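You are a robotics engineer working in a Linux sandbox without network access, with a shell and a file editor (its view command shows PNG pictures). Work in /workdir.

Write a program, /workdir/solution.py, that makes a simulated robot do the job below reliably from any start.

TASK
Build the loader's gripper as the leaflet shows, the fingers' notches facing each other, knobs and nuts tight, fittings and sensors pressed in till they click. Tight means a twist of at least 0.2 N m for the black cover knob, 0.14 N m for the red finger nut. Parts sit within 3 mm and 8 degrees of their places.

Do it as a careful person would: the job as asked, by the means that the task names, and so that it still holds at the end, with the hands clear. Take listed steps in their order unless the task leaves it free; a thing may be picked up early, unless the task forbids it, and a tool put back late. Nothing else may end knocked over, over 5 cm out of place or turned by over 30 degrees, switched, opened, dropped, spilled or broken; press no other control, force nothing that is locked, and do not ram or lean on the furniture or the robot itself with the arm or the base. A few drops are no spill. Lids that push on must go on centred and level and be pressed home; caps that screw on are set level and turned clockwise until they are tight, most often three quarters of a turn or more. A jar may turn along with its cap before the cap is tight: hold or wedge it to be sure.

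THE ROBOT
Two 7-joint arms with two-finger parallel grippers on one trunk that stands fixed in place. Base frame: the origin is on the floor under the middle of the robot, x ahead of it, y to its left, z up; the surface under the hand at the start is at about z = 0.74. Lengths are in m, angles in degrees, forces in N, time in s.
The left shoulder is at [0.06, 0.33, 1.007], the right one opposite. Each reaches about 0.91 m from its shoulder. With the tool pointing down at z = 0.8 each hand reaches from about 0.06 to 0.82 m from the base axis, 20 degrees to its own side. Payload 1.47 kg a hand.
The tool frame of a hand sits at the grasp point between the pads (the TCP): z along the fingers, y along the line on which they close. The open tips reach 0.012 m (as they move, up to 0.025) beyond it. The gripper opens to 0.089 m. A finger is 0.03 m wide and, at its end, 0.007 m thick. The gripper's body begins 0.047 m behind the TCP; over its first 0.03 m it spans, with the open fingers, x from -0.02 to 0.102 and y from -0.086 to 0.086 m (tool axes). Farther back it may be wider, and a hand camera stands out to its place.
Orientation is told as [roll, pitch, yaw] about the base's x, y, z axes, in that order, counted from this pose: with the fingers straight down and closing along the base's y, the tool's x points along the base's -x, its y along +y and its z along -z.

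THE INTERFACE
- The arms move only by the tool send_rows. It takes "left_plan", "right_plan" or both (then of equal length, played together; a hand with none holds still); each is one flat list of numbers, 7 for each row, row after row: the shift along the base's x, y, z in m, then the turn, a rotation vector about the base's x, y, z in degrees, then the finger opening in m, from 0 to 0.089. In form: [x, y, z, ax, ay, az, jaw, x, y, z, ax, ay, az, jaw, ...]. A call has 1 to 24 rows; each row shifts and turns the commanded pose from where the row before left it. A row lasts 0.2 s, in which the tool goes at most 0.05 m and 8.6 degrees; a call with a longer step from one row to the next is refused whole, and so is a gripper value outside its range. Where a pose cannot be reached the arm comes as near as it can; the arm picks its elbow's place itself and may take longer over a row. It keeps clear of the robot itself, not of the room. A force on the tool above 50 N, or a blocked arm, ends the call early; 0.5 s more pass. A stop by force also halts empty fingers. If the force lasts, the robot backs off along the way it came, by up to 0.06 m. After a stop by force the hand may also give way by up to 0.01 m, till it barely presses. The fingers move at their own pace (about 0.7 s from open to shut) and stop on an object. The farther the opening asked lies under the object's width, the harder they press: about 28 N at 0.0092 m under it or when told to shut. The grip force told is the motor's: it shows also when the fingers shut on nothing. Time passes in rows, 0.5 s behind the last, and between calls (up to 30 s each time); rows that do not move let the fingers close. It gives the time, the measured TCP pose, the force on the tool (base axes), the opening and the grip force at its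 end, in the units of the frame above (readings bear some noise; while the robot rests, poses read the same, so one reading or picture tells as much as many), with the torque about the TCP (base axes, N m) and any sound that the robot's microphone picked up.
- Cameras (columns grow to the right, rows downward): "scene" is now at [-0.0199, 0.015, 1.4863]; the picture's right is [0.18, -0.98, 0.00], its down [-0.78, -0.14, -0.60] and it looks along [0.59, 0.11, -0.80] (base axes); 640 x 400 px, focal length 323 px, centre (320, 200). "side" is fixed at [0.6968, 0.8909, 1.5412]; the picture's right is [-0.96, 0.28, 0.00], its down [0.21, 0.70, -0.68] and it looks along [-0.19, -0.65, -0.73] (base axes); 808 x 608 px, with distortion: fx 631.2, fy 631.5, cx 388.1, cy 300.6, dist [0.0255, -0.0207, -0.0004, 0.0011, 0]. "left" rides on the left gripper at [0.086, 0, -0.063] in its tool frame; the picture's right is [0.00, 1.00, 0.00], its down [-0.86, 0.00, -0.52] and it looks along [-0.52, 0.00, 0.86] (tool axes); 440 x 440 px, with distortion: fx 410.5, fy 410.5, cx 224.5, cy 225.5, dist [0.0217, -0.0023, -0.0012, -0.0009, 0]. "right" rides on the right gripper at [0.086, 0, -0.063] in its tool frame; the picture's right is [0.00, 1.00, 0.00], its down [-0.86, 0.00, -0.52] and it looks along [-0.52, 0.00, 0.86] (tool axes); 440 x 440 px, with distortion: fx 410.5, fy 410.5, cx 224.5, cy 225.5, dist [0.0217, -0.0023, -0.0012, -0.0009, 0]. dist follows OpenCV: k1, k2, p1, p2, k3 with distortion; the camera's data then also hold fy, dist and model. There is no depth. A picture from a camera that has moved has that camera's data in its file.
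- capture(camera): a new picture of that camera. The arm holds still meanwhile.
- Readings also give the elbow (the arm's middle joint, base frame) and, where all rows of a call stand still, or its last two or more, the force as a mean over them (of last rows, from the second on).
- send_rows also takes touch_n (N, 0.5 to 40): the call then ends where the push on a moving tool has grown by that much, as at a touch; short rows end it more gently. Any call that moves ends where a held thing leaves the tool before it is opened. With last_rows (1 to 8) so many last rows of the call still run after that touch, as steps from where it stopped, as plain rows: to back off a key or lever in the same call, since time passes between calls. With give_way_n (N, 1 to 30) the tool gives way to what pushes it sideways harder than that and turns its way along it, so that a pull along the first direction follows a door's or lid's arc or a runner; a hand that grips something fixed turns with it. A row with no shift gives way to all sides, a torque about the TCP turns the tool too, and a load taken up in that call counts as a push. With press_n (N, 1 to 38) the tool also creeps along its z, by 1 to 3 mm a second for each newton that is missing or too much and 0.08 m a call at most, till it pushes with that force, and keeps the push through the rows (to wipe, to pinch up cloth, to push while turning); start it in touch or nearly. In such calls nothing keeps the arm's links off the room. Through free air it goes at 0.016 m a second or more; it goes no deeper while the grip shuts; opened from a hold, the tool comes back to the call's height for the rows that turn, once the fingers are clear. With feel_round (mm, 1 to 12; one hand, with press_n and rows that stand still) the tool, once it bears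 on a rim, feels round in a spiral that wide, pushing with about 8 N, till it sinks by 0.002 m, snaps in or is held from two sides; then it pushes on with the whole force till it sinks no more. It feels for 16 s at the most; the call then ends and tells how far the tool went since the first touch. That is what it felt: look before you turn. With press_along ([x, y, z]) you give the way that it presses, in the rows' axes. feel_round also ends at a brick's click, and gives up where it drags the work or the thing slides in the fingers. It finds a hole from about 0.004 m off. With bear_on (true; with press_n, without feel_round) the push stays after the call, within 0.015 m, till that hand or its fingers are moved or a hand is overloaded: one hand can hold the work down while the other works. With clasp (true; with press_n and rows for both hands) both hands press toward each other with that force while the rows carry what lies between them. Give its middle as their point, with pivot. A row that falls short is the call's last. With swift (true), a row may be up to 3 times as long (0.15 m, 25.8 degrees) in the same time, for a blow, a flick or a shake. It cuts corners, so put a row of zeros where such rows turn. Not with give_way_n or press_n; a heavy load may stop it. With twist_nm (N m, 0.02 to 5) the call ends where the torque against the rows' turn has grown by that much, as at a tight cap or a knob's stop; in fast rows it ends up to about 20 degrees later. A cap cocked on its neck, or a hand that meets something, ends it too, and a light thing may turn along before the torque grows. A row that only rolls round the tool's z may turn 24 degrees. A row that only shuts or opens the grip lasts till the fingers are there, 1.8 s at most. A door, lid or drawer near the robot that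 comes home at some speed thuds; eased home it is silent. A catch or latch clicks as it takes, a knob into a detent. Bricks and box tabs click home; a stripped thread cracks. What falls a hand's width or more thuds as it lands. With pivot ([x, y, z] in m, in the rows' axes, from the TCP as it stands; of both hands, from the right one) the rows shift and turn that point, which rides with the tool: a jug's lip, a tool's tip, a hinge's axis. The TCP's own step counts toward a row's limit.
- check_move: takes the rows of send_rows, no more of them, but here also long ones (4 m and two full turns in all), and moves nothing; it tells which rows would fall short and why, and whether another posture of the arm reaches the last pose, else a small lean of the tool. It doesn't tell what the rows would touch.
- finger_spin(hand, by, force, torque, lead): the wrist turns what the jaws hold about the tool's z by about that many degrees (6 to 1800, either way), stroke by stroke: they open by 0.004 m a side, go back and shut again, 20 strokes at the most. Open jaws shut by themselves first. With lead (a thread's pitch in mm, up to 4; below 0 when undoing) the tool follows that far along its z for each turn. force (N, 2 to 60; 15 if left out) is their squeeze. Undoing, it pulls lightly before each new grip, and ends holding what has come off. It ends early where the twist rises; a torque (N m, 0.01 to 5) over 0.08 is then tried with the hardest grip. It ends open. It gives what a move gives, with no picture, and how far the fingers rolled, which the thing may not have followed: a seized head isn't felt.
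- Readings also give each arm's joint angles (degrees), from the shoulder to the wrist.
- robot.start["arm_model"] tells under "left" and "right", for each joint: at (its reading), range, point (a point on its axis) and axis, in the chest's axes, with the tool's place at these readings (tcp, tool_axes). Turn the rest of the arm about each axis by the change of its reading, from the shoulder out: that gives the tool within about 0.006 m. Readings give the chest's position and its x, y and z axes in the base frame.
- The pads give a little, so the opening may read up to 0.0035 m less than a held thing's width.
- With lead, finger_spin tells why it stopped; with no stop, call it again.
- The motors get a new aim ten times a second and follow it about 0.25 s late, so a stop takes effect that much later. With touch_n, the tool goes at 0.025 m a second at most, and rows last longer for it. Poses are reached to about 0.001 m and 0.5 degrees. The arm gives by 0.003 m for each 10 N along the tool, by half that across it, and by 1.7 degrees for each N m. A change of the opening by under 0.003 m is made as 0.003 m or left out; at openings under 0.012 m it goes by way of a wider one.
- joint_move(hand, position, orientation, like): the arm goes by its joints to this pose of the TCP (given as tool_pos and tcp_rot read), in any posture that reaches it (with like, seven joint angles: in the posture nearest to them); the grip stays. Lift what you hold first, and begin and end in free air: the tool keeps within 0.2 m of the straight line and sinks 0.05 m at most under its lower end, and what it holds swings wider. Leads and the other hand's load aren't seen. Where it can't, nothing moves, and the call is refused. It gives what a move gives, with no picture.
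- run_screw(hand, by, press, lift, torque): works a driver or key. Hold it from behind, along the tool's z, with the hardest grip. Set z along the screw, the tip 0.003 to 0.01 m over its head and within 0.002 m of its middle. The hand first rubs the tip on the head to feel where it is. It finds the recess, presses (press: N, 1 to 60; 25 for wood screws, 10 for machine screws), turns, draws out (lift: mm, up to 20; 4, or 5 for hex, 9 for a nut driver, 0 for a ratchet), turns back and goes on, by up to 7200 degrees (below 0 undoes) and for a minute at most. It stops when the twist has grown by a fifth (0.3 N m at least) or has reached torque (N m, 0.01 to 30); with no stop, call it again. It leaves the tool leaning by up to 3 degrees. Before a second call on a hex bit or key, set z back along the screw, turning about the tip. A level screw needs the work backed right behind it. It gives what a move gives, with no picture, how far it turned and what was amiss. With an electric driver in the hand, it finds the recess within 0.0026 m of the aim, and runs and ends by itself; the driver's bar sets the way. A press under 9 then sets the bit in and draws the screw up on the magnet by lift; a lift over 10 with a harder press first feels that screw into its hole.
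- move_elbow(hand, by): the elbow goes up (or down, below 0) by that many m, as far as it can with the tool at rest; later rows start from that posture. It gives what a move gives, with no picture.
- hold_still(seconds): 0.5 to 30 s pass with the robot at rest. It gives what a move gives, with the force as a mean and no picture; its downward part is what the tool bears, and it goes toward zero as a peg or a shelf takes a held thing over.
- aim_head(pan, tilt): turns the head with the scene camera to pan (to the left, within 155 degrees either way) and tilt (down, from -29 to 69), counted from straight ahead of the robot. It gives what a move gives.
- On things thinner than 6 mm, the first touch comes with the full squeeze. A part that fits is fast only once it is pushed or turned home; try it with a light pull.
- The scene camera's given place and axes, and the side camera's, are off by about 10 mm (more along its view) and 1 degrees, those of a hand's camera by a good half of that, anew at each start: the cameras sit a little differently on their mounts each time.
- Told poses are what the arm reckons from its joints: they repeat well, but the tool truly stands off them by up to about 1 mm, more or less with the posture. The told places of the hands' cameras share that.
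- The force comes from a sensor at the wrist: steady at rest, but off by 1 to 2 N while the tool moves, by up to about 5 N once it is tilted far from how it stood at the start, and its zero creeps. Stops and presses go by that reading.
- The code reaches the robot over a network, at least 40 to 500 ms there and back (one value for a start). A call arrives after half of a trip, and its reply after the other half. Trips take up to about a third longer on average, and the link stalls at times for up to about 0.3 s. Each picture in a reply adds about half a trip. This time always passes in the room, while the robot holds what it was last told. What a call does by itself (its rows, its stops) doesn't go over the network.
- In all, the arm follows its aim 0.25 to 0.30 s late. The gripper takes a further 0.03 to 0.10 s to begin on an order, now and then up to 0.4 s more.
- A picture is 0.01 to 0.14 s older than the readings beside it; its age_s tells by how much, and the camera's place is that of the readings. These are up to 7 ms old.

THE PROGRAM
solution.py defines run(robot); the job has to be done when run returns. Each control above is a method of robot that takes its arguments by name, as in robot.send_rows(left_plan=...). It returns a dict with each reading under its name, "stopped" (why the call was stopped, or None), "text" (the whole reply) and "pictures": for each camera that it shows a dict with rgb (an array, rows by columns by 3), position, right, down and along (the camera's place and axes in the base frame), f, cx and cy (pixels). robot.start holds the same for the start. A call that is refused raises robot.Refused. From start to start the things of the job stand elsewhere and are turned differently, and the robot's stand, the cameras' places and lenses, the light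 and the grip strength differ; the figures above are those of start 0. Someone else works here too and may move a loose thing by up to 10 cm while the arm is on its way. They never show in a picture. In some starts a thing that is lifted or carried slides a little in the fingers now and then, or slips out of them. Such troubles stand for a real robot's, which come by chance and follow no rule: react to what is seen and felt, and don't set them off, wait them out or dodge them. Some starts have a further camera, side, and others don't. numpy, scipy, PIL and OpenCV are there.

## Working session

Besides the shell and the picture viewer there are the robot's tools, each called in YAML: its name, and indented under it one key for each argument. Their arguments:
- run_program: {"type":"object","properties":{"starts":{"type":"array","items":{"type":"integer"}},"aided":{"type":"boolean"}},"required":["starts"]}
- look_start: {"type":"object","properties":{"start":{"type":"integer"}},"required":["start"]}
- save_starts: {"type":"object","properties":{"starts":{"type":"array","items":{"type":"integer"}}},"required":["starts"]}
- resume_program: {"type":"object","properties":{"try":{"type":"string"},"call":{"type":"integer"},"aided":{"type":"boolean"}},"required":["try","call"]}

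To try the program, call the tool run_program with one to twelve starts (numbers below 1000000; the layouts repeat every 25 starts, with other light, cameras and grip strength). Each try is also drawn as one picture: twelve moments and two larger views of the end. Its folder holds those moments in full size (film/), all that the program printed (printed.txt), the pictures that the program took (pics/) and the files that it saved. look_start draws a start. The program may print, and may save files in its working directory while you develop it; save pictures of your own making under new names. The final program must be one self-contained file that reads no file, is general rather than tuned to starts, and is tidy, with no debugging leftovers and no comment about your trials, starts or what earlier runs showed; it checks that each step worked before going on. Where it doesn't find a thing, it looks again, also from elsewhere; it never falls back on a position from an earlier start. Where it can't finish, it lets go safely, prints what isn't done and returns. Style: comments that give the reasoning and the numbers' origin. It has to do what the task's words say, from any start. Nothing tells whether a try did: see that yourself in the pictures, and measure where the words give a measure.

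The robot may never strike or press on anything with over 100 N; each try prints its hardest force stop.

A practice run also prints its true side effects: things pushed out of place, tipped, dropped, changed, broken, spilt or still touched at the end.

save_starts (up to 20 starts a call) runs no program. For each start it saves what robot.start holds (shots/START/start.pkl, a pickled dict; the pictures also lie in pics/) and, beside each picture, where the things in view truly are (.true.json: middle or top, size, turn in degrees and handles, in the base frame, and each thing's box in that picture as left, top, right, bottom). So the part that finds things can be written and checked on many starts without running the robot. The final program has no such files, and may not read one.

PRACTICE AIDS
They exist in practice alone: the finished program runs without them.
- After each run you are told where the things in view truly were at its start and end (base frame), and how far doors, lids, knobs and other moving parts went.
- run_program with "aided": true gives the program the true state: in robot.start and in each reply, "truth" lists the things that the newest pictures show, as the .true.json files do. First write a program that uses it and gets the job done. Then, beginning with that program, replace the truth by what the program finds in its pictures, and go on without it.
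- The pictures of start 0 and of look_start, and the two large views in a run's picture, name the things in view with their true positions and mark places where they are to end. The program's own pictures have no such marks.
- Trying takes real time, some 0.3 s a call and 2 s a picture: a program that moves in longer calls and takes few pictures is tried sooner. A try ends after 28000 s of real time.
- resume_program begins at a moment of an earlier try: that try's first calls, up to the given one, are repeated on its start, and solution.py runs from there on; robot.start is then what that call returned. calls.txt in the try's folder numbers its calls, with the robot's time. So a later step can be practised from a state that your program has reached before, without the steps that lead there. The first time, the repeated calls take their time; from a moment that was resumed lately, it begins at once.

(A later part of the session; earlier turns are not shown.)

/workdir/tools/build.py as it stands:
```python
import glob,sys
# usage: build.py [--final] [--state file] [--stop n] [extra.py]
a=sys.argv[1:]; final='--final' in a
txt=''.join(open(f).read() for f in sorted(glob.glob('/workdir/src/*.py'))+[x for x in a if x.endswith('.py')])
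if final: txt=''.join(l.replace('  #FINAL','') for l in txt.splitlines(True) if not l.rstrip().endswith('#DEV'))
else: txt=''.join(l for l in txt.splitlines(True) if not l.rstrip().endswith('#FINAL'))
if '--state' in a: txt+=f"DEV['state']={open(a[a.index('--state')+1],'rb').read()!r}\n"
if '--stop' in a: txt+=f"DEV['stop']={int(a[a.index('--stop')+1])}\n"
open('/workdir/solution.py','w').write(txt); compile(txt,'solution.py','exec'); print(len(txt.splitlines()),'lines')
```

```bash
cd /workdir && for s in 82 77; do grep -E "camera|TROUBLE|pregrasp|load|sits|left [0-9]|sighting" runs/024_start$s/log.txt; echo; done; cat src/50_scene.py
```

```text
sighting right 0.841
sighting right 0.7907
    camera right [ 6.4388 -0.0159  3.8786] [ 0.0993 -0.0389  0.0019] [ 0.1505 -0.1882 -0.1227]
sighting right 0.7975
sighting left 0.856
sighting left 0.7765
    camera left [-0.105   0.1275  0.3295] [ 0.0928 -0.0796  0.0484] [-0.0189 -0.3354 -0.0468]
sighting left 0.8141
  plan left 0.5102 0 [ 0.62   -0.0499  0.7762] 0.029
    pregrasp pinion 0.8578 [ 0.0645 -0.0144  0.    ] 0
    load pinion 0.7738 [-0.831  -0.7542 -0.1349] [-0.0076 -0.0284  0.0017]
    load pinion 0.7901 [0.0454 0.1189 0.0337] [ 0.0025 -0.0109 -0.0004]
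    load pinion 0.8083 [0.0295 0.0354 0.0106] [ 0.0013 -0.0109 -0.0001]
    left 4 [-0.2416 -0.6998  0.    ] -0.7246 [-1.   0.7  1.5]
    sits pinion 0.8546 [ 0.0055  0.2125 -0.5808] [0.024  0.8268 0.002 ]

sighting right 0.7615
sighting right 0.6891
    camera right [-2.0559 -0.0907  3.3575] [ 0.0367 -0.1177  0.0127] [-0.1654 -0.27    0.0062]
sighting right 0.7078
sighting left 0.8784
sighting left 0.8314
    camera left [ 0.2042  0.2606 -0.0957] [ 0.0366 -0.1325  0.0605] [-0.2483 -0.0857 -0.2616]
sighting left 0.8456
    pregrasp pinion 0.8018 [ 0.8403 -0.3316  0.    ] 0
    load pinion 0.7233 [-0.4188 -0.669  -0.0679] [ 0.0001 -0.0141  0.0028]
    load pinion 0.7462 [0.007  0.0043 0.0024] [0.0001 0.0011 0.    ]
    load pinion 0.7549 [-0.0053 -0.039  -0.0182] [ 0.0009 -0.0014  0.0003]
    left 4 [ 0.0312 -0.2417 -0.    ] 0.01442 [-0.7 -1.1  3.3]
    sits pinion 0.8144 [-0.2033  0.1858 -0.6224] [0.0659 0.8198 0.0014]



# --------------------------------------------------------------------------
# What is where, and what room there is for the hand
# --------------------------------------------------------------------------

TABLE = 0.74  # the level that the task gives; the calibration refines it
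MAP_CORNER, MAP_SIZE, CELL = np.array([0.1, -0.9]), (720, 1200), 1.5 * MM
COARSE = 3  # cells of the map to one cell of the relief
RELIEF_LEVELS = np.array([0, 10, 20, 30, 45, 60, 80, 100, 125, 150, 180, 210, 240, 270]) * MM
TALLEST = 0.29  # the leaflet, an A3 sheet that leans back


def box_points(box, step):
    """Points on the faces of a box."""
    spans = [np.linspace(a, b, int(abs(b - a) / step) + 2) for a, b in np.transpose(box)]
    grid = np.stack(np.meshgrid(*spans, indexing="ij"), -1)
    faces = np.ones(grid.shape[:3], bool)
    faces[1:-1, 1:-1, 1:-1] = False
    return grid[faces]


@functools.cache
def hand_points(narrow, wide):
    """Tool-frame points on the fingers as they move between two openings, and on the rest of the hand."""
    fingers = [box_points(box, 3.5 * MM) for width in {narrow, wide} for box in finger_boxes(width)]
    tip, knuckle = tip_reach(narrow) / MM, wide / MM / 2 + 50
    boxes = [((-16, -knuckle, tip - 95), (16, knuckle, tip - 58)),
             ((-24, -52, -75), (24, 52, -44)), ((-38, -52, -155), (38, 52, -72)),  # the gripper's body
             ((-57, -18, -120), (-33, 18, -80)),  # its plug
             ((30, -15, -100), (110, 15, -55)),  # the camera on its bracket
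             ((-50, -50, -290), (50, 50, -160))]  # the wrist
    return np.concatenate(fingers), np.concatenate([box_points(np.array(box) * MM, 14 * MM) for box in boxes])


def cells_of(points):
    index = ((points[..., :2] - MAP_CORNER) / CELL).astype(int)
    return np.clip(index[..., 0], 0, MAP_SIZE[0] - 1), np.clip(index[..., 1], 0, MAP_SIZE[1] - 1)


class Heights:
    """A height map, widened by three margins: for fingertips, for the hand, and for travel."""

    def __init__(self, heights, floor):
        self.exact = cv2.morphologyEx(heights, cv2.MORPH_CLOSE, np.ones((3, 3), np.uint8))  # fills gaps in the skins
        self.tight, self.loose, wide = (cv2.dilate(self.exact, disc(n)) for n in (1, 6, 12))
        self.wide = np.maximum(wide, np.float32(floor))

    @staticmethod
    def gaps(heights, poses, points):
        """For each pose, how far the points stay above the map."""
        poses, gaps = np.asarray(poses, np.float32), [np.zeros(0)]
        for first in range(0, len(poses), 500):
            placed = apply_each(poses[first:first + 500], points.astype(np.float32))
            gaps.append((placed[..., 2] - heights[cells_of(placed)]).min(1))
        return np.concatenate(gaps)

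    def safe_levels(self, path, points):
        """Heights along a path of tool poses that keep the points 12 mm over everything."""
        moves = np.linalg.norm(np.diff(path[:, :2, 3], axis=0), axis=1)
        swings = 0.1 * np.linalg.norm(np.diff(path[:, :3, 0], axis=0), axis=1)  # of the camera, 0.1 m out
        run = np.cumsum(np.r_[0, moves + swings])
        # The ends may lie close beside something tall, which the arm then need not rise over.
        at_ends = np.minimum(run, run[-1] - run) < 0.03
        gaps = self.gaps(self.wide, path, points)
        gaps[at_ends] = np.maximum(gaps[at_ends], self.gaps(self.tight, path[at_ends], points) - 0.05)
        needed = path[:, 2, 3] + 0.012 - gaps
        needed[[0, -1]] = np.maximum(needed, path[:, 2, 3])[[0, -1]]
        # One rise and one descent; the arm cuts corners, so neither is steeper than 45 degrees.
        levels = np.minimum(np.maximum.accumulate(needed), np.maximum.accumulate(needed[::-1])[::-1])
        return (levels - np.abs(run[:, None] - run)).max(1)

    def crowding(self, tools, narrow, wide):
        """0 where the hand has room, 1 where the fingers come near something, infinite where it collides."""
        fingers, rest = hand_points(narrow, wide)
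        fits = (self.gaps(self.tight, tools, fingers) > 0.5 * MM) & (self.gaps(self.loose, tools, rest) > 4 * MM)
        return np.where(fits, self.gaps(self.loose, tools, fingers) < 0, np.inf)

    def room(self, level):
        """A map of the distance to the nearest thing that stands on the mat."""
        return cv2.distanceTransform((self.tight < level + MM).astype(np.uint8), cv2.DIST_L2, 5) * CELL


class Thing:
    def __init__(self, kind, pose, merit=1.0, fixed=False, tumbled=False):
        self.kind, self.pose, self.merit = kind, pose, merit
        self.fixed = fixed  # part of the bench or of the assembly
        self.tumbled = tumbled  # not in its usual rest on the mat
        self.shape = kind.tumbled_shape if tumbled else kind.shape

    @property
    def middle(self):
        return apply(self.pose, self.kind.middle)

    @property
    def round(self):
        """Whether it looks the same in any yaw."""
        return self.kind.rests[0].period == 0 and abs(self.pose[2, 2]) > 0.99

    def same_as(self, other):
        return self.kind is other.kind and np.linalg.norm(other.middle - self.middle) < 0.8 * self.kind.radius

    def whole_in(self, view):
        return view.shows(view.project(apply(self.pose, self.kind.skin))).mean() > 0.9


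class Scene:
    """Known things, and a relief of whatever else hides the mat."""

    def __init__(self, body):
        self.body = Thing(BODY, body, fixed=True)
        self.level = body[2, 3]
        self.things = [self.body]
        self.lost = None  # a part that is out of hand, as a Thing at the pose last known
        self.misses = []  # tool poses at which a grasp has failed
        index = np.indices((MAP_SIZE[0] // COARSE, MAP_SIZE[1] // COARSE)).reshape(2, -1).T
        self.ground = MAP_CORNER + (index + 0.5) * CELL * COARSE
        self.relief = np.full(len(self.ground), TALLEST)

    def loose(self, kind=None):
        return [thing for thing in self.things if not thing.fixed and kind in (None, thing.kind)]

    def forget(self, thing):
        self.things = [other for other in self.things if other is not thing]
        self.lost = None if self.lost is thing else self.lost

    def ill_fame(self, tool):
        """An extra cost for a tool pose like one at which the fingers have failed."""
        return 8 * sum(np.less(apart(tool, miss), (0.01, 8)).all() for miss in self.misses)

    def solids(self, without=(), error=np.eye(4)):
        return [(thing.kind.shape, error @ thing.pose) for thing in self.things if thing.fixed and thing not in without]

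    def heights(self, without=None):
        relief = self.relief.astype(np.float32).reshape(MAP_SIZE[0] // COARSE, -1)
        relief = cv2.medianBlur(relief, 3)  # scratches and grain are no obstacles
        ahead, aside = np.moveaxis(self.ground.reshape(*relief.shape, 2) - self.body.pose[:2, 3], -1, 0)
        # Tall things stand in a row behind the body. What hides the mat elsewhere is a part
        # (55 mm at the most), or lies past the table's edge.
        relief[ahead < 0.11] = relief[ahead < 0.11].clip(0, 0.055)
        # The leaflet, straight behind the body, leans back by 0.14 m over its height of 0.28 m.
        foot = np.maximum.accumulate(np.where(relief == 0, ahead, -1), 0)
        slope = ndimage.maximum_filter1d(0.005 + 2.2 * (ahead - foot), 13, 1)
        behind = (ahead >= 0.11) & (np.abs(aside) < 0.35)
        relief[behind] = np.minimum(relief, np.maximum(slope, 0.03))[behind]
        heights = np.kron(relief, np.ones((COARSE, COARSE), np.float32)) + np.float32(self.level)
        for thing in self.things:
            if thing is not without:
                points = apply(thing.pose, thing.kind.skin)
                np.maximum.at(heights, cells_of(points), points[:, 2].astype(np.float32))
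        # Someone may shift a loose part unseen, so travel stays over the tallest of them everywhere.
        tops = [apply(thing.pose, thing.kind.skin)[:, 2].max() for thing in self.loose()]
        floor = min(max(tops, default=self.level), self.level + 0.055)
        # A part that has not been found yet may lie on top of the assembly, which is 0.1 m high.
        return Heights(heights, self.level + 0.13 if self.lost and self.lost not in self.things else floor)

    def carve(self, view):
        """The space between the camera and the mat, or a known thing, is free of anything else."""
        clear = view.masks["mat"].copy()
        for thing in self.things:
            clear |= silhouette(view, thing.kind, thing.pose, 5)
        for height in RELIEF_LEVELS[RELIEF_LEVELS < view.eye[2] - self.level - 0.1]:
            cells = np.flatnonzero(self.relief > height)
            pixels = view.project(np.c_[self.ground[cells], np.full(len(cells), self.level + height)])
            shown = view.shows(pixels)
            u, v = np.round(pixels[shown]).astype(int).T
            self.relief[cells[shown][clear[v, u]]] = height

    def backdrop(self, view, known=False):
        """The pixels of the leaflet and the floor. No part is over 60 mm wide, so that is
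        whatever holds an 80 mm disc and is neither mat nor known."""
        radius = 0.04 * view.focal[0] / (view.eye[2] - self.level)
        core = cv2.distanceTransform((~(view.masks["mat"] | known)).astype(np.uint8), cv2.DIST_L2, 5) > radius
        return ndimage.distance_transform_edt(~core) < radius if core.any() else core

    def detect(self, view, kinds):
        """The things of these kinds that lie on the mat in this view."""
        ignored = self.backdrop(view)
        for thing in self.things:
            if thing.fixed or thing.kind not in kinds:
                ignored |= silhouette(view, thing.kind, thing.pose, 2)
        found = []
        while kinds:  # another pass finds things that touch one of their own colour
            seen = []
            for kind in kinds:
                for score, rest, T in Finder(view, kind, self.level, ignored).candidates():
                    if score > 0.3:
                        slack = (5, 5, 0, 0, 0, 10 * (rest.period > 0))
                        T = fit(view, kind.shape, T, pose(apply(T, kind.middle)), slack, 3 * MM, self.solids())
                        seen.append(Thing(kind, T, score * support_of(view, kind.shape, T, self.solids())[0]))
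                        log("      seen", kind.name, seen[-1].middle * 1000, yaw_of(T), score, seen[-1].merit)  #DEV
            kinds = set()
            for thing in sorted(seen, key=lambda thing: -thing.merit):
                own = silhouette(view, thing.kind, thing.pose, 0)
                if thing.merit > 0.2 and (own & ignored).sum() < 0.4 * own.sum():
                    found.append(thing)
                    kinds.add(thing.kind)
                    ignored |= grown(own, 3)
        return found

    def refit(self, view, thing):
        """The support and pose of a loose thing that is known to within a few millimetres."""
        shape, others = thing.shape, self.solids([thing])
        T = fit(view, shape, thing.pose, pose(thing.middle), (3, 3, 0, 0, 0, 0 if thing.round else 4), 3 * MM, others)
        return support_of(view, shape, T, others)[0], T

    def notice(self, view, kinds=LOOSE_KINDS, newer=True):
        """Updates the things from a view that looks down; returns those taken over from it.

        A thing seen whole in a `newer` view replaces its old record; else the clearer sight wins.
        """
        found = self.detect(view, kinds)
        outlines = [(thing, silhouette(view, thing.kind, thing.pose, 2)) for thing in found]
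        for thing in self.loose() if newer else ():
            if thing.whole_in(view) and not any(thing.same_as(other) for other in found):
                support, T = self.refit(view, thing)  # glare may bleach a part, but its edges stay
                if support > 0.6:
                    found.append(Thing(thing.kind, T, thing.merit))
                    continue
            own = silhouette(view, thing.kind, thing.pose, 0) & ~view.blocked
            taken = np.any([view.masks["mat"]] + [mask for other, mask in outlines if not thing.same_as(other)], 0)
            if own.sum() > 100 and taken[own].mean() > 0.75:
                self.things.remove(thing)  # the mat or something else shows there now
        for thing in found:
            twins = [other for other in self.loose() if thing.same_as(other)]
            if newer and thing.whole_in(view) or all(thing.merit > other.merit for other in twins):
                self.things = [other for other in self.things if other not in twins] + [thing]
        return [thing for thing in found if thing in self.things]

    def reckoning_error(self, view, spot, held=()):
        """Where the view shows the body, against where it is known to be: the arm's error around a spot."""
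        others = self.solids([self.body]) + list(held)
        seen = fit(view, BODY.shape, self.body.pose, pose(spot), (1, 1, 0.7, 0.15, 0.15, 0.2), 2.5 * MM, others)
        error = seen @ inverse(self.body.pose)  #DEV
        log("    error", (apply(error, spot) - spot) * 1000, turn_vector(error[:3, :3]), support_of(view, BODY.shape, seen, others))  #DEV
        log_fit(view, BODY, seen)  #DEV
        return seen @ inverse(self.body.pose)

    def strays(self, view, kind):
        """Spots where the view shows enough of a kind's colour that no known thing accounts for."""
        stray = view.masks[kind.main_colour] & ~view.blocked
        for thing in self.things:
            stray &= ~silhouette(view, thing.kind, thing.pose, 4)
        _, _, stats, centres = cv2.connectedComponentsWithStats(stray.astype(np.uint8))
        areas = stats[1:, cv2.CC_STAT_AREA] * ((view.eye[2] - self.level) / view.focal[0] / kind.radius) ** 2
        return [view.on_level(centre, self.level + 0.01)[0] for centre in centres[1:][(areas > 0.3) & (areas < 3)]]


def body_sighting(view, T):
    """The support and pose of the body near T, in a view whose camera may be 30 mm off in any direction."""
    middle = pose(apply(T, BODY.middle))
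    starts = [(*shift / MM, 0, 0, 0) for shift in slides(view, BODY.shape, T, 0.035, np.arange(-30, 31, 5) * MM)]
    return best_fit(view, BODY.shape, T, middle, (10, 10, 10, 2, 2, 2), 4 * MM, starts)


def find_body(view):
    """The support and pose of the likeliest body in a view that looks down; the camera may be uncalibrated."""
    best = (0.0, None)
    for score, _, T in Finder(view, BODY, TABLE, np.zeros_like(view.blocked)).candidates():
        if score > 0.3:
            # Its outline is the same either way round, and the drawings were tried in steps of 2 degrees.
            frame = pose(apply(T, BODY.middle))
            support, T = max((body_sighting(view, nudged(frame, (0, 0, 0, 0, 0, yaw)) @ inverse(frame) @ T)
                              for yaw in (0, 180)), key=lambda entry: entry[0])
            log("      body", T[:3, 3] * 1000, yaw_of(T), score, support)  #DEV
            best = max(best, (support * score ** 0.5, T), key=lambda entry: entry[0])
    return best


def calibrate(sightings, body):
    """The body's pose and each camera's mount that best explain the sightings.

    A sighting is (hand, told camera pose, pose of the body in the camera's frame).
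    """
    corners = box_corners(BODY.shape.bounds())

    def unpack(x):
        return nudged(body, (*x[:3], 0, 0, x[3])), {hand: nudged(np.eye(4), x[4 + 6 * i:10 + 6 * i])
                                                  for i, hand in enumerate(HANDS)}

    def misfit(x):
        T, mounts = unpack(x)
        errors = [(apply(told @ mounts[hand] @ seen, corners) - apply(T, corners)).ravel() / MM
                  for hand, told, seen in sightings]
        # Height is the weakest direction, so it leans on the table's given level.
        return np.concatenate(errors + [[5 * (T[2, 3] - TABLE) / MM], 0.02 * x[4:]])

    x = optimize.least_squares(misfit, np.zeros(16), loss="soft_l1").x
    log("calibration", x, "rms", misfit(x)[:-13].reshape(-1, 24).std(1))  #DEV
    return unpack(x)
```

```bash
cd /workdir && python3 tools/build.py && cp solution.py backup_025.py
```

```text
2527 lines
```

run_program:
  starts: [82,77,98,99,100,101,103,104,105,106,108,109]

```text
start 82: the program ran to its end; ended at 1841 s after 1235 calls; force stops 0; side effects: none; picture: runs/025_start82/film.png
truly, at the start (base frame, m): brass pinion middle [0.562, 0.212, 0.754], turned -166.0 degrees; slotted cover middle [0.705, 0.249, 0.757], turned -106.0 degrees; rack slide middle [0.725, 0.068, 0.767], turned -161.0 degrees; blue riser block middle [0.796, -0.325, 0.746], turned -149.0 degrees; notched finger middle [0.49, -0.027, 0.747], turned -134.0 degrees; rack slide middle [0.477, 0.184, 0.767], turned 71.0 degrees; blue riser block middle [0.475, -0.493, 0.746], turned -174.0 degrees; notched finger middle [0.548, -0.305, 0.747], turned -5.0 degrees; black cover knob middle [0.589, 0.355, 0.748], turned -19.0 degrees; red finger nut middle [0.756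, -0.128, 0.748], turned 78.0 degrees; brass air fitting middle [0.622, -0.26, 0.748], turned 155.0 degrees; orange jaw sensor middle [0.718, -0.037, 0.748], turned -155.0 degrees; black cover knob middle [0.409, 0.286, 0.748], turned 92.0 degrees; red finger nut middle [0.72, -0.19, 0.748], turned -170.0 degrees; brass air fitting middle [0.478, -0.092, 0.748], turned 21.0 degrees; orange jaw sensor middle [0.37, -0.255, 0.748], turned 144.0 degrees
truly, at the end (base frame, m): brass pinion middle [0.62, -0.05, 0.79], turned 178.0 degrees; slotted cover middle [0.62, -0.05, 0.791], turned 90.0 degrees; rack slide middle [0.62, -0.065, 0.803], turned -91.0 degrees; blue riser block middle [0.62, 0.003, 0.801], turned -90.0 degrees; notched finger middle [0.62, -0.009, 0.814], turned 90.0 degrees; rack slide middle [0.62, -0.034, 0.803], turned 89.0 degrees; blue riser block middle [0.62, -0.102, 0.801], turned -90.0 degrees; notched finger middle [0.62, -0.09, 0.814], turned -90.0 degrees; black cover knob middle [0.62, 0.048, 0.802], turned -97.0 degrees; red finger nut middle [0.62, -0.102, 0.83], turned 44.0 degrees; brass air fitting middle [0.57, -0.076, 0.774], turned 90.0 degrees; orange jaw sensor middle [0.57, -0.13, 0.78], turned -180.0 degrees; black cover knob middle [0.62, -0.148, 0.802], turned 5.0 degrees; red finger nut middle [0.62, 0.003, 0.83], turned -167.0 degrees; brass air fitting middle [0.57, -0.024, 0.774], turned 91.0 degrees; orange jaw sensor middle [0.57, 0.03, 0.78], turned 169.0 degrees
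Trouble: the cover slipped out of the fingers
Trouble: the left knob does not go in
Trouble: the right knob does not go in
Trouble: a pose is out of reach
Trouble: the nut slipped out of the fingers
The gripper is built.

start 77: the program ran to its end; ended at 1420 s after 902 calls; force stops 0; side effects: none; picture: runs/025_start77/film.png
truly, at the start (base frame, m): brass pinion middle [0.744, -0.091, 0.754], turned -17.0 degrees; slotted cover middle [0.681, 0.398, 0.757], turned -95.0 degrees; rack slide middle [0.556, 0.344, 0.767], turned -32.0 degrees; blue riser block middle [0.492, 0.019, 0.746], turned -76.0 degrees; notched finger middle [0.596, -0.309, 0.747], turned -138.0 degrees; rack slide middle [0.731, 0.146, 0.767], turned -85.0 degrees; blue riser block middle [0.448, -0.158, 0.746], turned 146.0 degrees; notched finger middle [0.4, 0.052, 0.747], turned -116.0 degrees; black cover knob middle [0.454, 0.432, 0.748], turned 1.0 degrees; red finger nut middle [0.765, -0.148, 0.748], turned -65.0 degrees; brass air fitting middle [0.4, -0.263, 0.748], turned -71.0 degrees; orange jaw sensor middle [0.513, -0.158, 0.748], turned -171.0 degrees; black cover knob middle [0.462, 0.486, 0.748], turned -122.0 degrees; red finger nut middle [0.685, -0.041, 0.748], turned 180.0 degrees; brass air fitting middle [0.829, -0.364, 0.748], turned -2.0 degrees; orange jaw sensor middle [0.503, -0.276, 0.748], turned 112.0 degrees
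truly, at the end (base frame, m): brass pinion middle [0.62, 0.05, 0.79], turned 1.0 degrees; slotted cover middle [0.62, 0.05, 0.791], turned 90.0 degrees; rack slide middle [0.62, 0.067, 0.803], turned 90.0 degrees; blue riser block middle [0.62, 0.103, 0.801], turned -90.0 degrees; notched finger middle [0.619, 0.01, 0.814], turned -90.0 degrees; rack slide middle [0.62, 0.035, 0.803], turned -91.0 degrees; blue riser block middle [0.619, -0.002, 0.801], turned 90.0 degrees; notched finger middle [0.62, 0.091, 0.814], turned 90.0 degrees; black cover knob middle [0.62, -0.048, 0.802], turned -95.0 degrees; red finger nut middle [0.62, -0.002, 0.83], turned -158.0 degrees; brass air fitting middle [0.57, 0.076, 0.774], turned 90.0 degrees; orange jaw sensor middle [0.57, 0.13, 0.78], turned 171.0 degrees; black cover knob middle [0.62, 0.148, 0.802], turned 125.0 degrees; red finger nut middle [0.62, 0.104, 0.83], turned -134.0 degrees; brass air fitting middle [0.57, 0.024, 0.774], turned 91.0 degrees; orange jaw sensor middle [0.57, -0.03, 0.78], turned 169.0 degrees
Trouble: the left arm fell short
The gripper is built.

start 98: the program ran to its end; ended at 1831 s after 984 calls; force stops 0; side effects: none; picture: runs/025_start98/film.png
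truly, at the start (base frame, m): brass pinion middle [0.352, 0.16, 0.754], turned 65.0 degrees; slotted cover middle [0.669, 0.507, 0.757], turned -92.0 degrees; rack slide middle [0.456, 0.431, 0.767], turned -1.0 degrees; blue riser block middle [0.777, -0.269, 0.746], turned 110.0 degrees; notched finger middle [0.441, 0.114, 0.747], turned -49.0 degrees; rack slide middle [0.47, 0.532, 0.767], turned 173.0 degrees; blue riser block middle [0.635, -0.098, 0.746], turned -104.0 degrees; notched finger middle [0.45, -0.229, 0.747], turned 171.0 degrees; black cover knob middle [0.489, 0.307, 0.748], turned -115.0 degrees; red finger nut middle [0.449, 0.037, 0.748], turned 151.0 degrees; brass air fitting middle [0.507, 0.126, 0.748], turned 126.0 degrees; orange jaw sensor middle [0.582, -0.145, 0.748], turned -23.0 degrees; black cover knob middle [0.644, 0.333, 0.748], turned 3.0 degrees; red finger nut middle [0.295, -0.111, 0.748], turned 105.0 degrees; brass air fitting middle [0.588, -0.059, 0.748], turned -6.0 degrees; orange jaw sensor middle [0.86, -0.137, 0.748], turned 34.0 degrees
truly, at the end (base frame, m): brass pinion middle [0.619, 0.15, 0.79], turned 81.0 degrees; slotted cover middle [0.62, 0.15, 0.791], turned 90.0 degrees; rack slide middle [0.62, 0.134, 0.803], turned -90.0 degrees; blue riser block middle [0.62, 0.097, 0.801], turned 180.0 degrees; notched finger middle [0.62, 0.191, 0.814], turned 90.0 degrees; rack slide middle [0.62, 0.166, 0.803], turned 89.0 degrees; blue riser block middle [0.62, 0.203, 0.801], turned 180.0 degrees; notched finger middle [0.62, 0.109, 0.814], turned -90.0 degrees; black cover knob middle [0.62, 0.052, 0.802], turned 171.0 degrees; red finger nut middle [0.62, 0.203, 0.83], turned 127.0 degrees; brass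 air fitting middle [0.57, 0.124, 0.774], turned 90.0 degrees; orange jaw sensor middle [0.57, 0.07, 0.78], turned 89.0 degrees; black cover knob middle [0.62, 0.248, 0.802], turned -54.0 degrees; red finger nut middle [0.62, 0.097, 0.83], turned 155.0 degrees; brass air fitting middle [0.57, 0.176, 0.774], turned 90.0 degrees; orange jaw sensor middle [0.57, 0.23, 0.78], turned -171.0 degrees
Trouble: the sensor slipped out of the fingers
Trouble: the sensor slipped out of the fingers
The gripper is built.

start 99: the program ran to its end; ended at 1696 s after 992 calls; force stops 0; side effects: none; picture: runs/025_start99/film.png
truly, at the start (base frame, m): brass pinion middle [0.463, 0.125, 0.754], turned -27.0 degrees; slotted cover middle [0.69, 0.373, 0.757], turned -74.0 degrees; rack slide middle [0.661, 0.17, 0.767], turned -41.0 degrees; blue riser block middle [0.893, -0.332, 0.746], turned -138.0 degrees; notched finger middle [0.567, -0.231, 0.747], turned -160.0 degrees; rack slide middle [0.436, 0.224, 0.767], turned 135.0 degrees; blue riser block middle [0.789, -0.323, 0.746], turned -9.0 degrees; notched finger middle [0.426, 0.018, 0.747], turned 24.0 degrees; black cover knob middle [0.557, 0.32, 0.748], turned -71.0 degrees; red finger nut middle [0.428, -0.048, 0.748], turned 161.0 degrees; brass air fitting middle [0.616, -0.364, 0.748], turned 62.0 degrees; orange jaw sensor middle [0.492, -0.134, 0.748], turned 121.0 degrees; black cover knob middle [0.378, 0.335, 0.748], turned 154.0 degrees; red finger nut middle [0.701, -0.422, 0.748], turned 112.0 degrees; brass air fitting middle [0.527, -0.024, 0.748], turned -44.0 degrees; orange jaw sensor middle [0.564, -0.097, 0.751], turned -66.0 degrees
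truly, at the end (base frame, m): brass pinion middle [0.62, 0.05, 0.79], turned -32.0 degrees; slotted cover middle [0.619, 0.05, 0.791], turned -90.0 degrees; rack slide middle [0.62, 0.034, 0.803], turned -91.0 degrees; blue riser block middle [0.62, -0.003, 0.801], turned 179.0 degrees; notched finger middle [0.62, 0.009, 0.814], turned -91.0 degrees; rack slide middle [0.62, 0.067, 0.803], turned 89.0 degrees; blue riser block middle [0.62, 0.104, 0.801], turned 90.0 degrees; notched finger middle [0.62, 0.092, 0.814], turned 90.0 degrees; black cover knob middle [0.62, -0.048, 0.802], turned -141.0 degrees; red finger nut middle [0.62, 0.104, 0.83], turned 135.0 degrees; brass air fitting middle [0.57, 0.024, 0.774], turned 78.0 degrees; orange jaw sensor middle [0.57, 0.13, 0.78], turned 170.0 degrees; black cover knob middle [0.62, 0.148, 0.802], turned 78.0 degrees; red finger nut middle [0.62, -0.003, 0.83], turned -1.0 degrees; brass air fitting middle [0.57, 0.076, 0.774], turned 90.0 degrees; orange jaw sensor middle [0.57, -0.03, 0.78], turned 165.0 degrees
Trouble: the cover slipped out of the fingers
Trouble: the cover is no longer where it was seen
Trouble: the nut slipped out of the fingers
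The gripper is built.

start 100: the program ran to its end; ended at 1672 s after 1110 calls; force stops 0; side effects: none; picture: runs/025_start100/film.png
truly, at the start (base frame, m): brass pinion middle [0.397, 0.164, 0.754], turned -151.0 degrees; slotted cover middle [0.666, 0.477, 0.757], turned -81.0 degrees; rack slide middle [0.421, 0.56, 0.767], turned 14.0 degrees; blue riser block middle [0.708, 0.131, 0.746], turned 164.0 degrees; notched finger middle [0.432, 0.309, 0.747], turned 8.0 degrees; rack slide middle [0.553, 0.594, 0.767], turned -180.0 degrees; blue riser block middle [0.842, -0.211, 0.746], turned -115.0 degrees; notched finger middle [0.551, -0.307, 0.747], turned -112.0 degrees; black cover knob middle [0.413, 0.458, 0.748], turned -86.0 degrees; red finger nut middle [0.365, -0.057, 0.748], turned 44.0 degrees; brass air fitting middle [0.695, 0.313, 0.748], turned 27.0 degrees; orange jaw sensor middle [0.467, 0.174, 0.748], turned 57.0 degrees; black cover knob middle [0.383, 0.226, 0.748], turned -36.0 degrees; red finger nut middle [0.547, -0.16, 0.748], turned 23.0 degrees; brass air fitting middle [0.757, 0.083, 0.748], turned -164.0 degrees; orange jaw sensor middle [0.592, -0.047, 0.748], turned -92.0 degrees
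truly, at the end (base frame, m): brass pinion middle [0.62, 0.15, 0.79], turned -136.0 degrees; slotted cover middle [0.62, 0.15, 0.791], turned 90.0 degrees; rack slide middle [0.62, 0.133, 0.803], turned -91.0 degrees; blue riser block middle [0.62, 0.202, 0.801], turned 90.0 degrees; notched finger middle [0.621, 0.19, 0.814], turned 90.0 degrees; rack slide middle [0.62, 0.164, 0.803], turned 89.0 degrees; blue riser block middle [0.62, 0.096, 0.801], turned 179.0 degrees; notched finger middle [0.62, 0.108, 0.814], turned -91.0 degrees; black cover knob middle [0.62, 0.248, 0.802], turned 170.0 degrees; red finger nut middle [0.62, 0.201, 0.83], turned 70.0 degrees; brass air fitting middle [0.57, 0.176, 0.774], turned 89.0 degrees; orange jaw sensor middle [0.57, 0.07, 0.78], turned 170.0 degrees; black cover knob middle [0.62, 0.052, 0.802], turned -96.0 degrees; red finger nut middle [0.62, 0.096, 0.83], turned 59.0 degrees; brass air fitting middle [0.57, 0.124, 0.774], turned 95.0 degrees; orange jaw sensor middle [0.57, 0.23, 0.78], turned 172.0 degrees
Trouble: the knob slipped out of the fingers
Trouble: the right riser does not go in
The gripper is built.

start 101: the program ran to its end; ended at 1388 s after 940 calls; force stops 0; side effects: none; picture: runs/025_start101/film.png
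truly, at the start (base frame, m): brass pinion middle [0.691, -0.054, 0.754], turned 49.0 degrees; slotted cover middle [0.705, 0.227, 0.757], turned -81.0 degrees; rack slide middle [0.435, 0.022, 0.767], turned 13.0 degrees; blue riser block middle [0.776, -0.085, 0.746], turned 70.0 degrees; notched finger middle [0.767, -0.144, 0.747], turned 21.0 degrees; rack slide middle [0.532, 0.254, 0.767], turned -54.0 degrees; blue riser block middle [0.498, -0.064, 0.746], turned 48.0 degrees; notched finger middle [0.564, -0.327, 0.747], turned -159.0 degrees; black cover knob middle [0.391, 0.14, 0.748], turned -133.0 degrees; red finger nut middle [0.442, -0.119, 0.748], turned 84.0 degrees; brass air fitting middle [0.541, -0.244, 0.748], turned -142.0 degrees; orange jaw sensor middle [0.447, -0.292, 0.748], turned 55.0 degrees; black cover knob middle [0.692, 0.07, 0.748], turned 96.0 degrees; red finger nut middle [0.699, -0.118, 0.748], turned 154.0 degrees; brass air fitting middle [0.638, -0.306, 0.748], turned 31.0 degrees; orange jaw sensor middle [0.494, -0.12, 0.748], turned 162.0 degrees
truly, at the end (base frame, m): brass pinion middle [0.62, -0.05, 0.79], turned 64.0 degrees; slotted cover middle [0.619, -0.05, 0.791], turned -90.0 degrees; rack slide middle [0.62, -0.066, 0.803], turned -90.0 degrees; blue riser block middle [0.62, -0.103, 0.801], turned -180.0 degrees; notched finger middle [0.621, -0.01, 0.814], turned 89.0 degrees; rack slide middle [0.62, -0.035, 0.803], turned 89.0 degrees; blue riser block middle [0.621, 0.002, 0.801], turned -1.0 degrees; notched finger middle [0.62, -0.091, 0.814], turned -90.0 degrees; black cover knob middle [0.62, 0.048, 0.802], turned -176.0 degrees; red finger nut middle [0.62, -0.103, 0.83], turned 73.0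 degrees; brass air fitting middle [0.57, -0.024, 0.774], turned 90.0 degrees; orange jaw sensor middle [0.57, 0.03, 0.78], turned 169.0 degrees; black cover knob middle [0.62, -0.148, 0.802], turned 54.0 degrees; red finger nut middle [0.62, 0.002, 0.83], turned 173.0 degrees; brass air fitting middle [0.57, -0.076, 0.774], turned 90.0 degrees; orange jaw sensor middle [0.57, -0.13, 0.78], turned 179.0 degrees
Trouble: the pinion is no longer where it was seen
The gripper is built.

start 103: the program ran to its end; ended at 1353 s after 880 calls; force stops 0; side effects: none; picture: runs/025_start103/film.png
truly, at the start (base frame, m): brass pinion middle [0.492, -0.02, 0.754], turned 11.0 degrees; slotted cover middle [0.74, 0.264, 0.757], turned -94.0 degrees; rack slide middle [0.401, -0.031, 0.767], turned -10.0 degrees; blue riser block middle [0.757, 0.029, 0.746], turned -42.0 degrees; notched finger middle [0.528, -0.458, 0.747], turned 134.0 degrees; rack slide middle [0.457, 0.239, 0.767], turned -6.0 degrees; blue riser block middle [0.413, -0.2, 0.746], turned 6.0 degrees; notched finger middle [0.622, -0.44, 0.747], turned 143.0 degrees; black cover knob middle [0.834, 0.248, 0.748], turned -24.0 degrees; red finger nut middle [0.414, -0.328, 0.748], turned -130.0 degrees; brass air fitting middle [0.906, -0.322, 0.748], turned -132.0 degrees; orange jaw sensor middle [0.868, -0.437, 0.748], turned 12.0 degrees; black cover knob middle [0.544, 0.17, 0.748], turned 17.0 degrees; red finger nut middle [0.424, -0.135, 0.748], turned 16.0 degrees; brass air fitting middle [0.664, -0.248, 0.748], turned -125.0 degrees; orange jaw sensor middle [0.572, -0.309, 0.748], turned -95.0 degrees
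truly, at the end (base frame, m): brass pinion middle [0.67, -0.05, 0.79], turned 13.0 degrees; slotted cover middle [0.67, -0.05, 0.791], turned -90.0 degrees; rack slide middle [0.67, -0.066, 0.803], turned -91.0 degrees; blue riser block middle [0.671, 0.003, 0.801], turned -90.0 degrees; notched finger middle [0.67, -0.091, 0.814], turned -90.0 degrees; rack slide middle [0.67, -0.034, 0.803], turned 89.0 degrees; blue riser block middle [0.67, -0.103, 0.801], turned 90.0 degrees; notched finger middle [0.671, -0.009, 0.814], turned 90.0 degrees; black cover knob middle [0.67, -0.148, 0.802], turned -84.0 degrees; red finger nut middle [0.67, -0.103, 0.83], turned -108.0 degrees; brass air fitting middle [0.62, -0.076, 0.774], turned 90.0 degrees; orange jaw sensor middle [0.62, -0.13, 0.78], turned 168.0 degrees; black cover knob middle [0.67, 0.048, 0.802], turned -54.0 degrees; red finger nut middle [0.67, 0.003, 0.83], turned 22.0 degrees; brass air fitting middle [0.62, -0.024, 0.774], turned 90.0 degrees; orange jaw sensor middle [0.62, 0.03, 0.78], turned -131.0 degrees
The gripper is built.

start 104: the program ran to its end; ended at 1926 s after 1155 calls; force stops 0; side effects: none; picture: runs/025_start104/film.png
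truly, at the start (base frame, m): brass pinion middle [0.828, -0.074, 0.754], turned 10.0 degrees; slotted cover middle [0.769, 0.291, 0.757], turned -70.0 degrees; rack slide middle [0.475, 0.125, 0.767], turned -4.0 degrees; blue riser block middle [0.695, -0.374, 0.746], turned -53.0 degrees; notched finger middle [0.582, 0.182, 0.747], turned -19.0 degrees; rack slide middle [0.626, 0.336, 0.767], turned -31.0 degrees; blue riser block middle [0.61, -0.338, 0.746], turned 23.0 degrees; notched finger middle [0.501, -0.005, 0.747], turned -25.0 degrees; black cover knob middle [0.459, 0.214, 0.748], turned -54.0 degrees; red finger nut middle [0.627, -0.257, 0.748], turned 91.0 degrees; brass air fitting middle [0.85, -0.288, 0.748], turned -56.0 degrees; orange jaw sensor middle [0.902, -0.367, 0.748], turned 47.0 degrees; black cover knob middle [0.539, 0.306, 0.748], turned -81.0 degrees; red finger nut middle [0.826, -0.457, 0.748], turned 77.0 degrees; brass air fitting middle [0.608, -0.192, 0.748], turned 117.0 degrees; orange jaw sensor middle [0.691, -0.17, 0.748], turned -146.0 degrees
truly, at the end (base frame, m): brass pinion middle [0.67, 0.0, 0.79], turned 30.0 degrees; slotted cover middle [0.67, 0.0, 0.791], turned -90.0 degrees; rack slide middle [0.67, -0.015, 0.803], turned -90.0 degrees; blue riser block middle [0.67, -0.052, 0.801], turned 0.0 degrees; notched finger middle [0.67, 0.041, 0.814], turned 90.0 degrees; rack slide middle [0.67, 0.016, 0.803], turned 90.0 degrees; blue riser block middle [0.67, 0.053, 0.801], turned 90.0 degrees; notched finger middle [0.67, -0.04, 0.814], turned -90.0 degrees; black cover knob middle [0.67, -0.098, 0.802], turned -82.0 degrees; red finger nut middle [0.67, 0.053, 0.83], turned 67.0 degrees; brass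 air fitting middle [0.62, -0.026, 0.774], turned 150.0 degrees; orange jaw sensor middle [0.62, -0.08, 0.78], turned -156.0 degrees; black cover knob middle [0.67, 0.098, 0.802], turned -142.0 degrees; red finger nut middle [0.67, -0.052, 0.83], turned 132.0 degrees; brass air fitting middle [0.62, 0.026, 0.774], turned 150.0 degrees; orange jaw sensor middle [0.62, 0.08, 0.78], turned -176.0 degrees
Trouble: the fitting slipped out of the fingers
Trouble: the fitting slipped out of the fingers
The gripper is built.

start 105: the program ran to its end; ended at 1376 s after 848 calls; force stops 0; side effects: none; picture: runs/025_start105/film.png
truly, at the start (base frame, m): brass pinion middle [0.517, -0.069, 0.754], turned -94.0 degrees; slotted cover middle [0.717, 0.233, 0.757], turned -88.0 degrees; rack slide middle [0.391, -0.025, 0.767], turned 19.0 degrees; blue riser block middle [0.49, -0.115, 0.746], turned 122.0 degrees; notched finger middle [0.411, -0.146, 0.747], turned -65.0 degrees; rack slide middle [0.847, 0.218, 0.767], turned -95.0 degrees; blue riser block middle [0.624, -0.239, 0.746], turned -88.0 degrees; notched finger middle [0.429, -0.253, 0.747], turned 119.0 degrees; black cover knob middle [0.62, 0.31, 0.748], turned 129.0 degrees; red finger nut middle [0.71, -0.154, 0.748], turned -58.0 degrees; brass air fitting middle [0.41, -0.418, 0.748], turned -80.0 degrees; orange jaw sensor middle [0.733, -0.459, 0.748], turned -27.0 degrees; black cover knob middle [0.73, 0.043, 0.748], turned -11.0 degrees; red finger nut middle [0.492, -0.235, 0.748], turned 49.0 degrees; brass air fitting middle [0.741, -0.025, 0.748], turned -66.0 degrees; orange jaw sensor middle [0.583, -0.322, 0.748], turned 28.0 degrees
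truly, at the end (base frame, m): brass pinion middle [0.62, -0.05, 0.79], turned -99.0 degrees; slotted cover middle [0.619, -0.05, 0.791], turned -90.0 degrees; rack slide middle [0.62, -0.033, 0.803], turned 89.0 degrees; blue riser block middle [0.62, 0.004, 0.801], turned 179.0 degrees; notched finger middle [0.62, -0.008, 0.814], turned 89.0 degrees; rack slide middle [0.62, -0.066, 0.803], turned -90.0 degrees; blue riser block middle [0.62, -0.103, 0.801], turned -90.0 degrees; notched finger middle [0.62, -0.091, 0.814], turned -90.0 degrees; black cover knob middle [0.62, 0.048, 0.802], turned 81.0 degrees; red finger nut middle [0.62, 0.004, 0.83], turned -47.0 degrees; brass air fitting middle [0.57, -0.076, 0.774], turned 89.0 degrees; orange jaw sensor middle [0.57, -0.13, 0.78], turned 171.0 degrees; black cover knob middle [0.62, -0.148, 0.802], turned -36.0 degrees; red finger nut middle [0.62, -0.103, 0.83], turned 82.0 degrees; brass air fitting middle [0.57, -0.024, 0.774], turned 90.0 degrees; orange jaw sensor middle [0.57, 0.03, 0.78], turned 169.0 degrees
The gripper is built.

start 106: the program ran to its end; ended at 1369 s after 895 calls; force stops 0; side effects: none; picture: runs/025_start106/film.png
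truly, at the start (base frame, m): brass pinion middle [0.735, 0.011, 0.754], turned -10.0 degrees; slotted cover middle [0.712, 0.391, 0.757], turned -95.0 degrees; rack slide middle [0.449, 0.171, 0.767], turned 12.0 degrees; blue riser block middle [0.714, 0.155, 0.746], turned -70.0 degrees; notched finger middle [0.555, -0.166, 0.747], turned 154.0 degrees; rack slide middle [0.542, 0.347, 0.767], turned -84.0 degrees; blue riser block middle [0.615, -0.293, 0.746], turned -73.0 degrees; notched finger middle [0.723, -0.379, 0.747], turned -125.0 degrees; black cover knob middle [0.492, 0.504, 0.748], turned 136.0 degrees; red finger nut middle [0.541, -0.262, 0.748], turned 60.0 degrees; brass air fitting middle [0.827, -0.111, 0.748], turned -145.0 degrees; orange jaw sensor middle [0.502, 0.013, 0.748], turned -162.0 degrees; black cover knob middle [0.434, 0.357, 0.748], turned 117.0 degrees; red finger nut middle [0.42, -0.027, 0.748], turned 128.0 degrees; brass air fitting middle [0.398, -0.31, 0.748], turned 6.0 degrees; orange jaw sensor middle [0.562, -0.322, 0.748], turned -82.0 degrees
truly, at the end (base frame, m): brass pinion middle [0.62, 0.05, 0.79], turned -9.0 degrees; slotted cover middle [0.62, 0.05, 0.791], turned 90.0 degrees; rack slide middle [0.62, 0.034, 0.803], turned -91.0 degrees; blue riser block middle [0.62, 0.103, 0.801], turned -180.0 degrees; notched finger middle [0.62, 0.091, 0.814], turned 90.0 degrees; rack slide middle [0.62, 0.066, 0.803], turned 89.0 degrees; blue riser block middle [0.62, -0.003, 0.801], turned -1.0 degrees; notched finger middle [0.62, 0.009, 0.814], turned -91.0 degrees; black cover knob middle [0.62, 0.148, 0.802], turned 35.0 degrees; red finger nut middle [0.62, -0.003, 0.83], turned 73.0 degrees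; brass air fitting middle [0.57, 0.024, 0.774], turned 90.0 degrees; orange jaw sensor middle [0.57, -0.03, 0.78], turned -137.0 degrees; black cover knob middle [0.62, -0.048, 0.802], turned 39.0 degrees; red finger nut middle [0.62, 0.103, 0.83], turned 106.0 degrees; brass air fitting middle [0.57, 0.076, 0.774], turned 91.0 degrees; orange jaw sensor middle [0.57, 0.13, 0.78], turned -169.0 degrees
Trouble: there is no clear way
Trouble: there is no clear way
The gripper is built.

start 108: the program ran to its end; ended at 1372 s after 905 calls; force stops 0; side effects: none; picture: runs/025_start108/film.png
truly, at the start (base frame, m): brass pinion middle [0.534, 0.092, 0.754], turned 7.0 degrees; slotted cover middle [0.749, 0.217, 0.757], turned -102.0 degrees; rack slide middle [0.741, -0.003, 0.767], turned -59.0 degrees; blue riser block middle [0.526, -0.019, 0.746], turned -92.0 degrees; notched finger middle [0.46, -0.095, 0.747], turned 61.0 degrees; rack slide middle [0.45, 0.109, 0.767], turned 39.0 degrees; blue riser block middle [0.491, -0.584, 0.746], turned 34.0 degrees; notched finger middle [0.707, -0.121, 0.747], turned -132.0 degrees; black cover knob middle [0.519, 0.216, 0.748], turned 176.0 degrees; red finger nut middle [0.427, -0.433, 0.748], turned 21.0 degrees; brass air fitting middle [0.448, -0.299, 0.748], turned -138.0 degrees; orange jaw sensor middle [0.501, -0.19, 0.748], turned 34.0 degrees; black cover knob middle [0.427, 0.263, 0.748], turned -62.0 degrees; red finger nut middle [0.625, -0.309, 0.748], turned -76.0 degrees; brass air fitting middle [0.801, -0.352, 0.748], turned -53.0 degrees; orange jaw sensor middle [0.641, -0.449, 0.748], turned 36.0 degrees
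truly, at the end (base frame, m): brass pinion middle [0.62, -0.1, 0.79], turned -22.0 degrees; slotted cover middle [0.62, -0.1, 0.791], turned 90.0 degrees; rack slide middle [0.62, -0.115, 0.803], turned -91.0 degrees; blue riser block middle [0.621, -0.047, 0.801], turned 0.0 degrees; notched finger middle [0.62, -0.059, 0.814], turned 90.0 degrees; rack slide middle [0.62, -0.084, 0.803], turned 89.0 degrees; blue riser block middle [0.62, -0.151, 0.801], turned 179.0 degrees; notched finger middle [0.62, -0.14, 0.814], turned -90.0 degrees; black cover knob middle [0.62, -0.198, 0.802], turned 145.0 degrees; red finger nut middle [0.62, -0.152, 0.83], turned 47.0 degrees; brass air fitting middle [0.57, -0.074, 0.774], turned 77.0 degrees; orange jaw sensor middle [0.57, -0.02, 0.78], turned 170.0 degrees; black cover knob middle [0.62, -0.002, 0.802], turned -80.0 degrees; red finger nut middle [0.62, -0.047, 0.83], turned -26.0 degrees; brass air fitting middle [0.57, -0.126, 0.774], turned 89.0 degrees; orange jaw sensor middle [0.57, -0.18, 0.78], turned 151.0 degrees
Trouble: the knob slipped out of the fingers
The gripper is built.

start 109: the program ran to its end; ended at 1477 s after 880 calls; force stops 0; side effects: none; picture: runs/025_start109/film.png
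truly, at the start (base frame, m): brass pinion middle [0.373, 0.28, 0.754], turned 106.0 degrees; slotted cover middle [0.714, 0.357, 0.757], turned -82.0 degrees; rack slide middle [0.818, 0.334, 0.767], turned 109.0 degrees; blue riser block middle [0.554, -0.299, 0.746], turned 79.0 degrees; notched finger middle [0.634, -0.446, 0.747], turned -38.0 degrees; rack slide middle [0.533, 0.226, 0.767], turned 75.0 degrees; blue riser block middle [0.391, -0.05, 0.746], turned 74.0 degrees; notched finger middle [0.444, -0.113, 0.747], turned -20.0 degrees; black cover knob middle [0.697, 0.036, 0.748], turned 68.0 degrees; red finger nut middle [0.531, 0.107, 0.748], turned -54.0 degrees; brass air fitting middle [0.832, -0.25, 0.748], turned 90.0 degrees; orange jaw sensor middle [0.744, 0.106, 0.748], turned -65.0 degrees; black cover knob middle [0.334, 0.133, 0.748], turned -124.0 degrees; red finger nut middle [0.568, -0.136, 0.748], turned 4.0 degrees; brass air fitting middle [0.427, -0.279, 0.748], turned -116.0 degrees; orange jaw sensor middle [0.881, -0.32, 0.748], turned -101.0 degrees
truly, at the end (base frame, m): brass pinion middle [0.62, 0.05, 0.79], turned 93.0 degrees; slotted cover middle [0.62, 0.05, 0.791], turned -90.0 degrees; rack slide middle [0.62, 0.066, 0.803], turned 90.0 degrees; blue riser block middle [0.62, -0.002, 0.801], turned 179.0 degrees; notched finger middle [0.62, 0.01, 0.814], turned -91.0 degrees; rack slide middle [0.62, 0.035, 0.803], turned -91.0 degrees; blue riser block middle [0.62, 0.103, 0.801], turned 0.0 degrees; notched finger middle [0.621, 0.091, 0.814], turned 91.0 degrees; black cover knob middle [0.62, -0.048, 0.802], turned -5.0 degrees; red finger nut middle [0.62, 0.103, 0.83], turned 117.0 degrees; brass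 air fitting middle [0.57, 0.024, 0.774], turned 90.0 degrees; orange jaw sensor middle [0.57, 0.13, 0.78], turned -170.0 degrees; black cover knob middle [0.62, 0.148, 0.802], turned -143.0 degrees; red finger nut middle [0.62, -0.002, 0.83], turned 28.0 degrees; brass air fitting middle [0.57, 0.076, 0.774], turned 90.0 degrees; orange jaw sensor middle [0.57, -0.03, 0.78], turned -159.0 degrees
Trouble: the riser is no longer where it was seen
The gripper is built.
```

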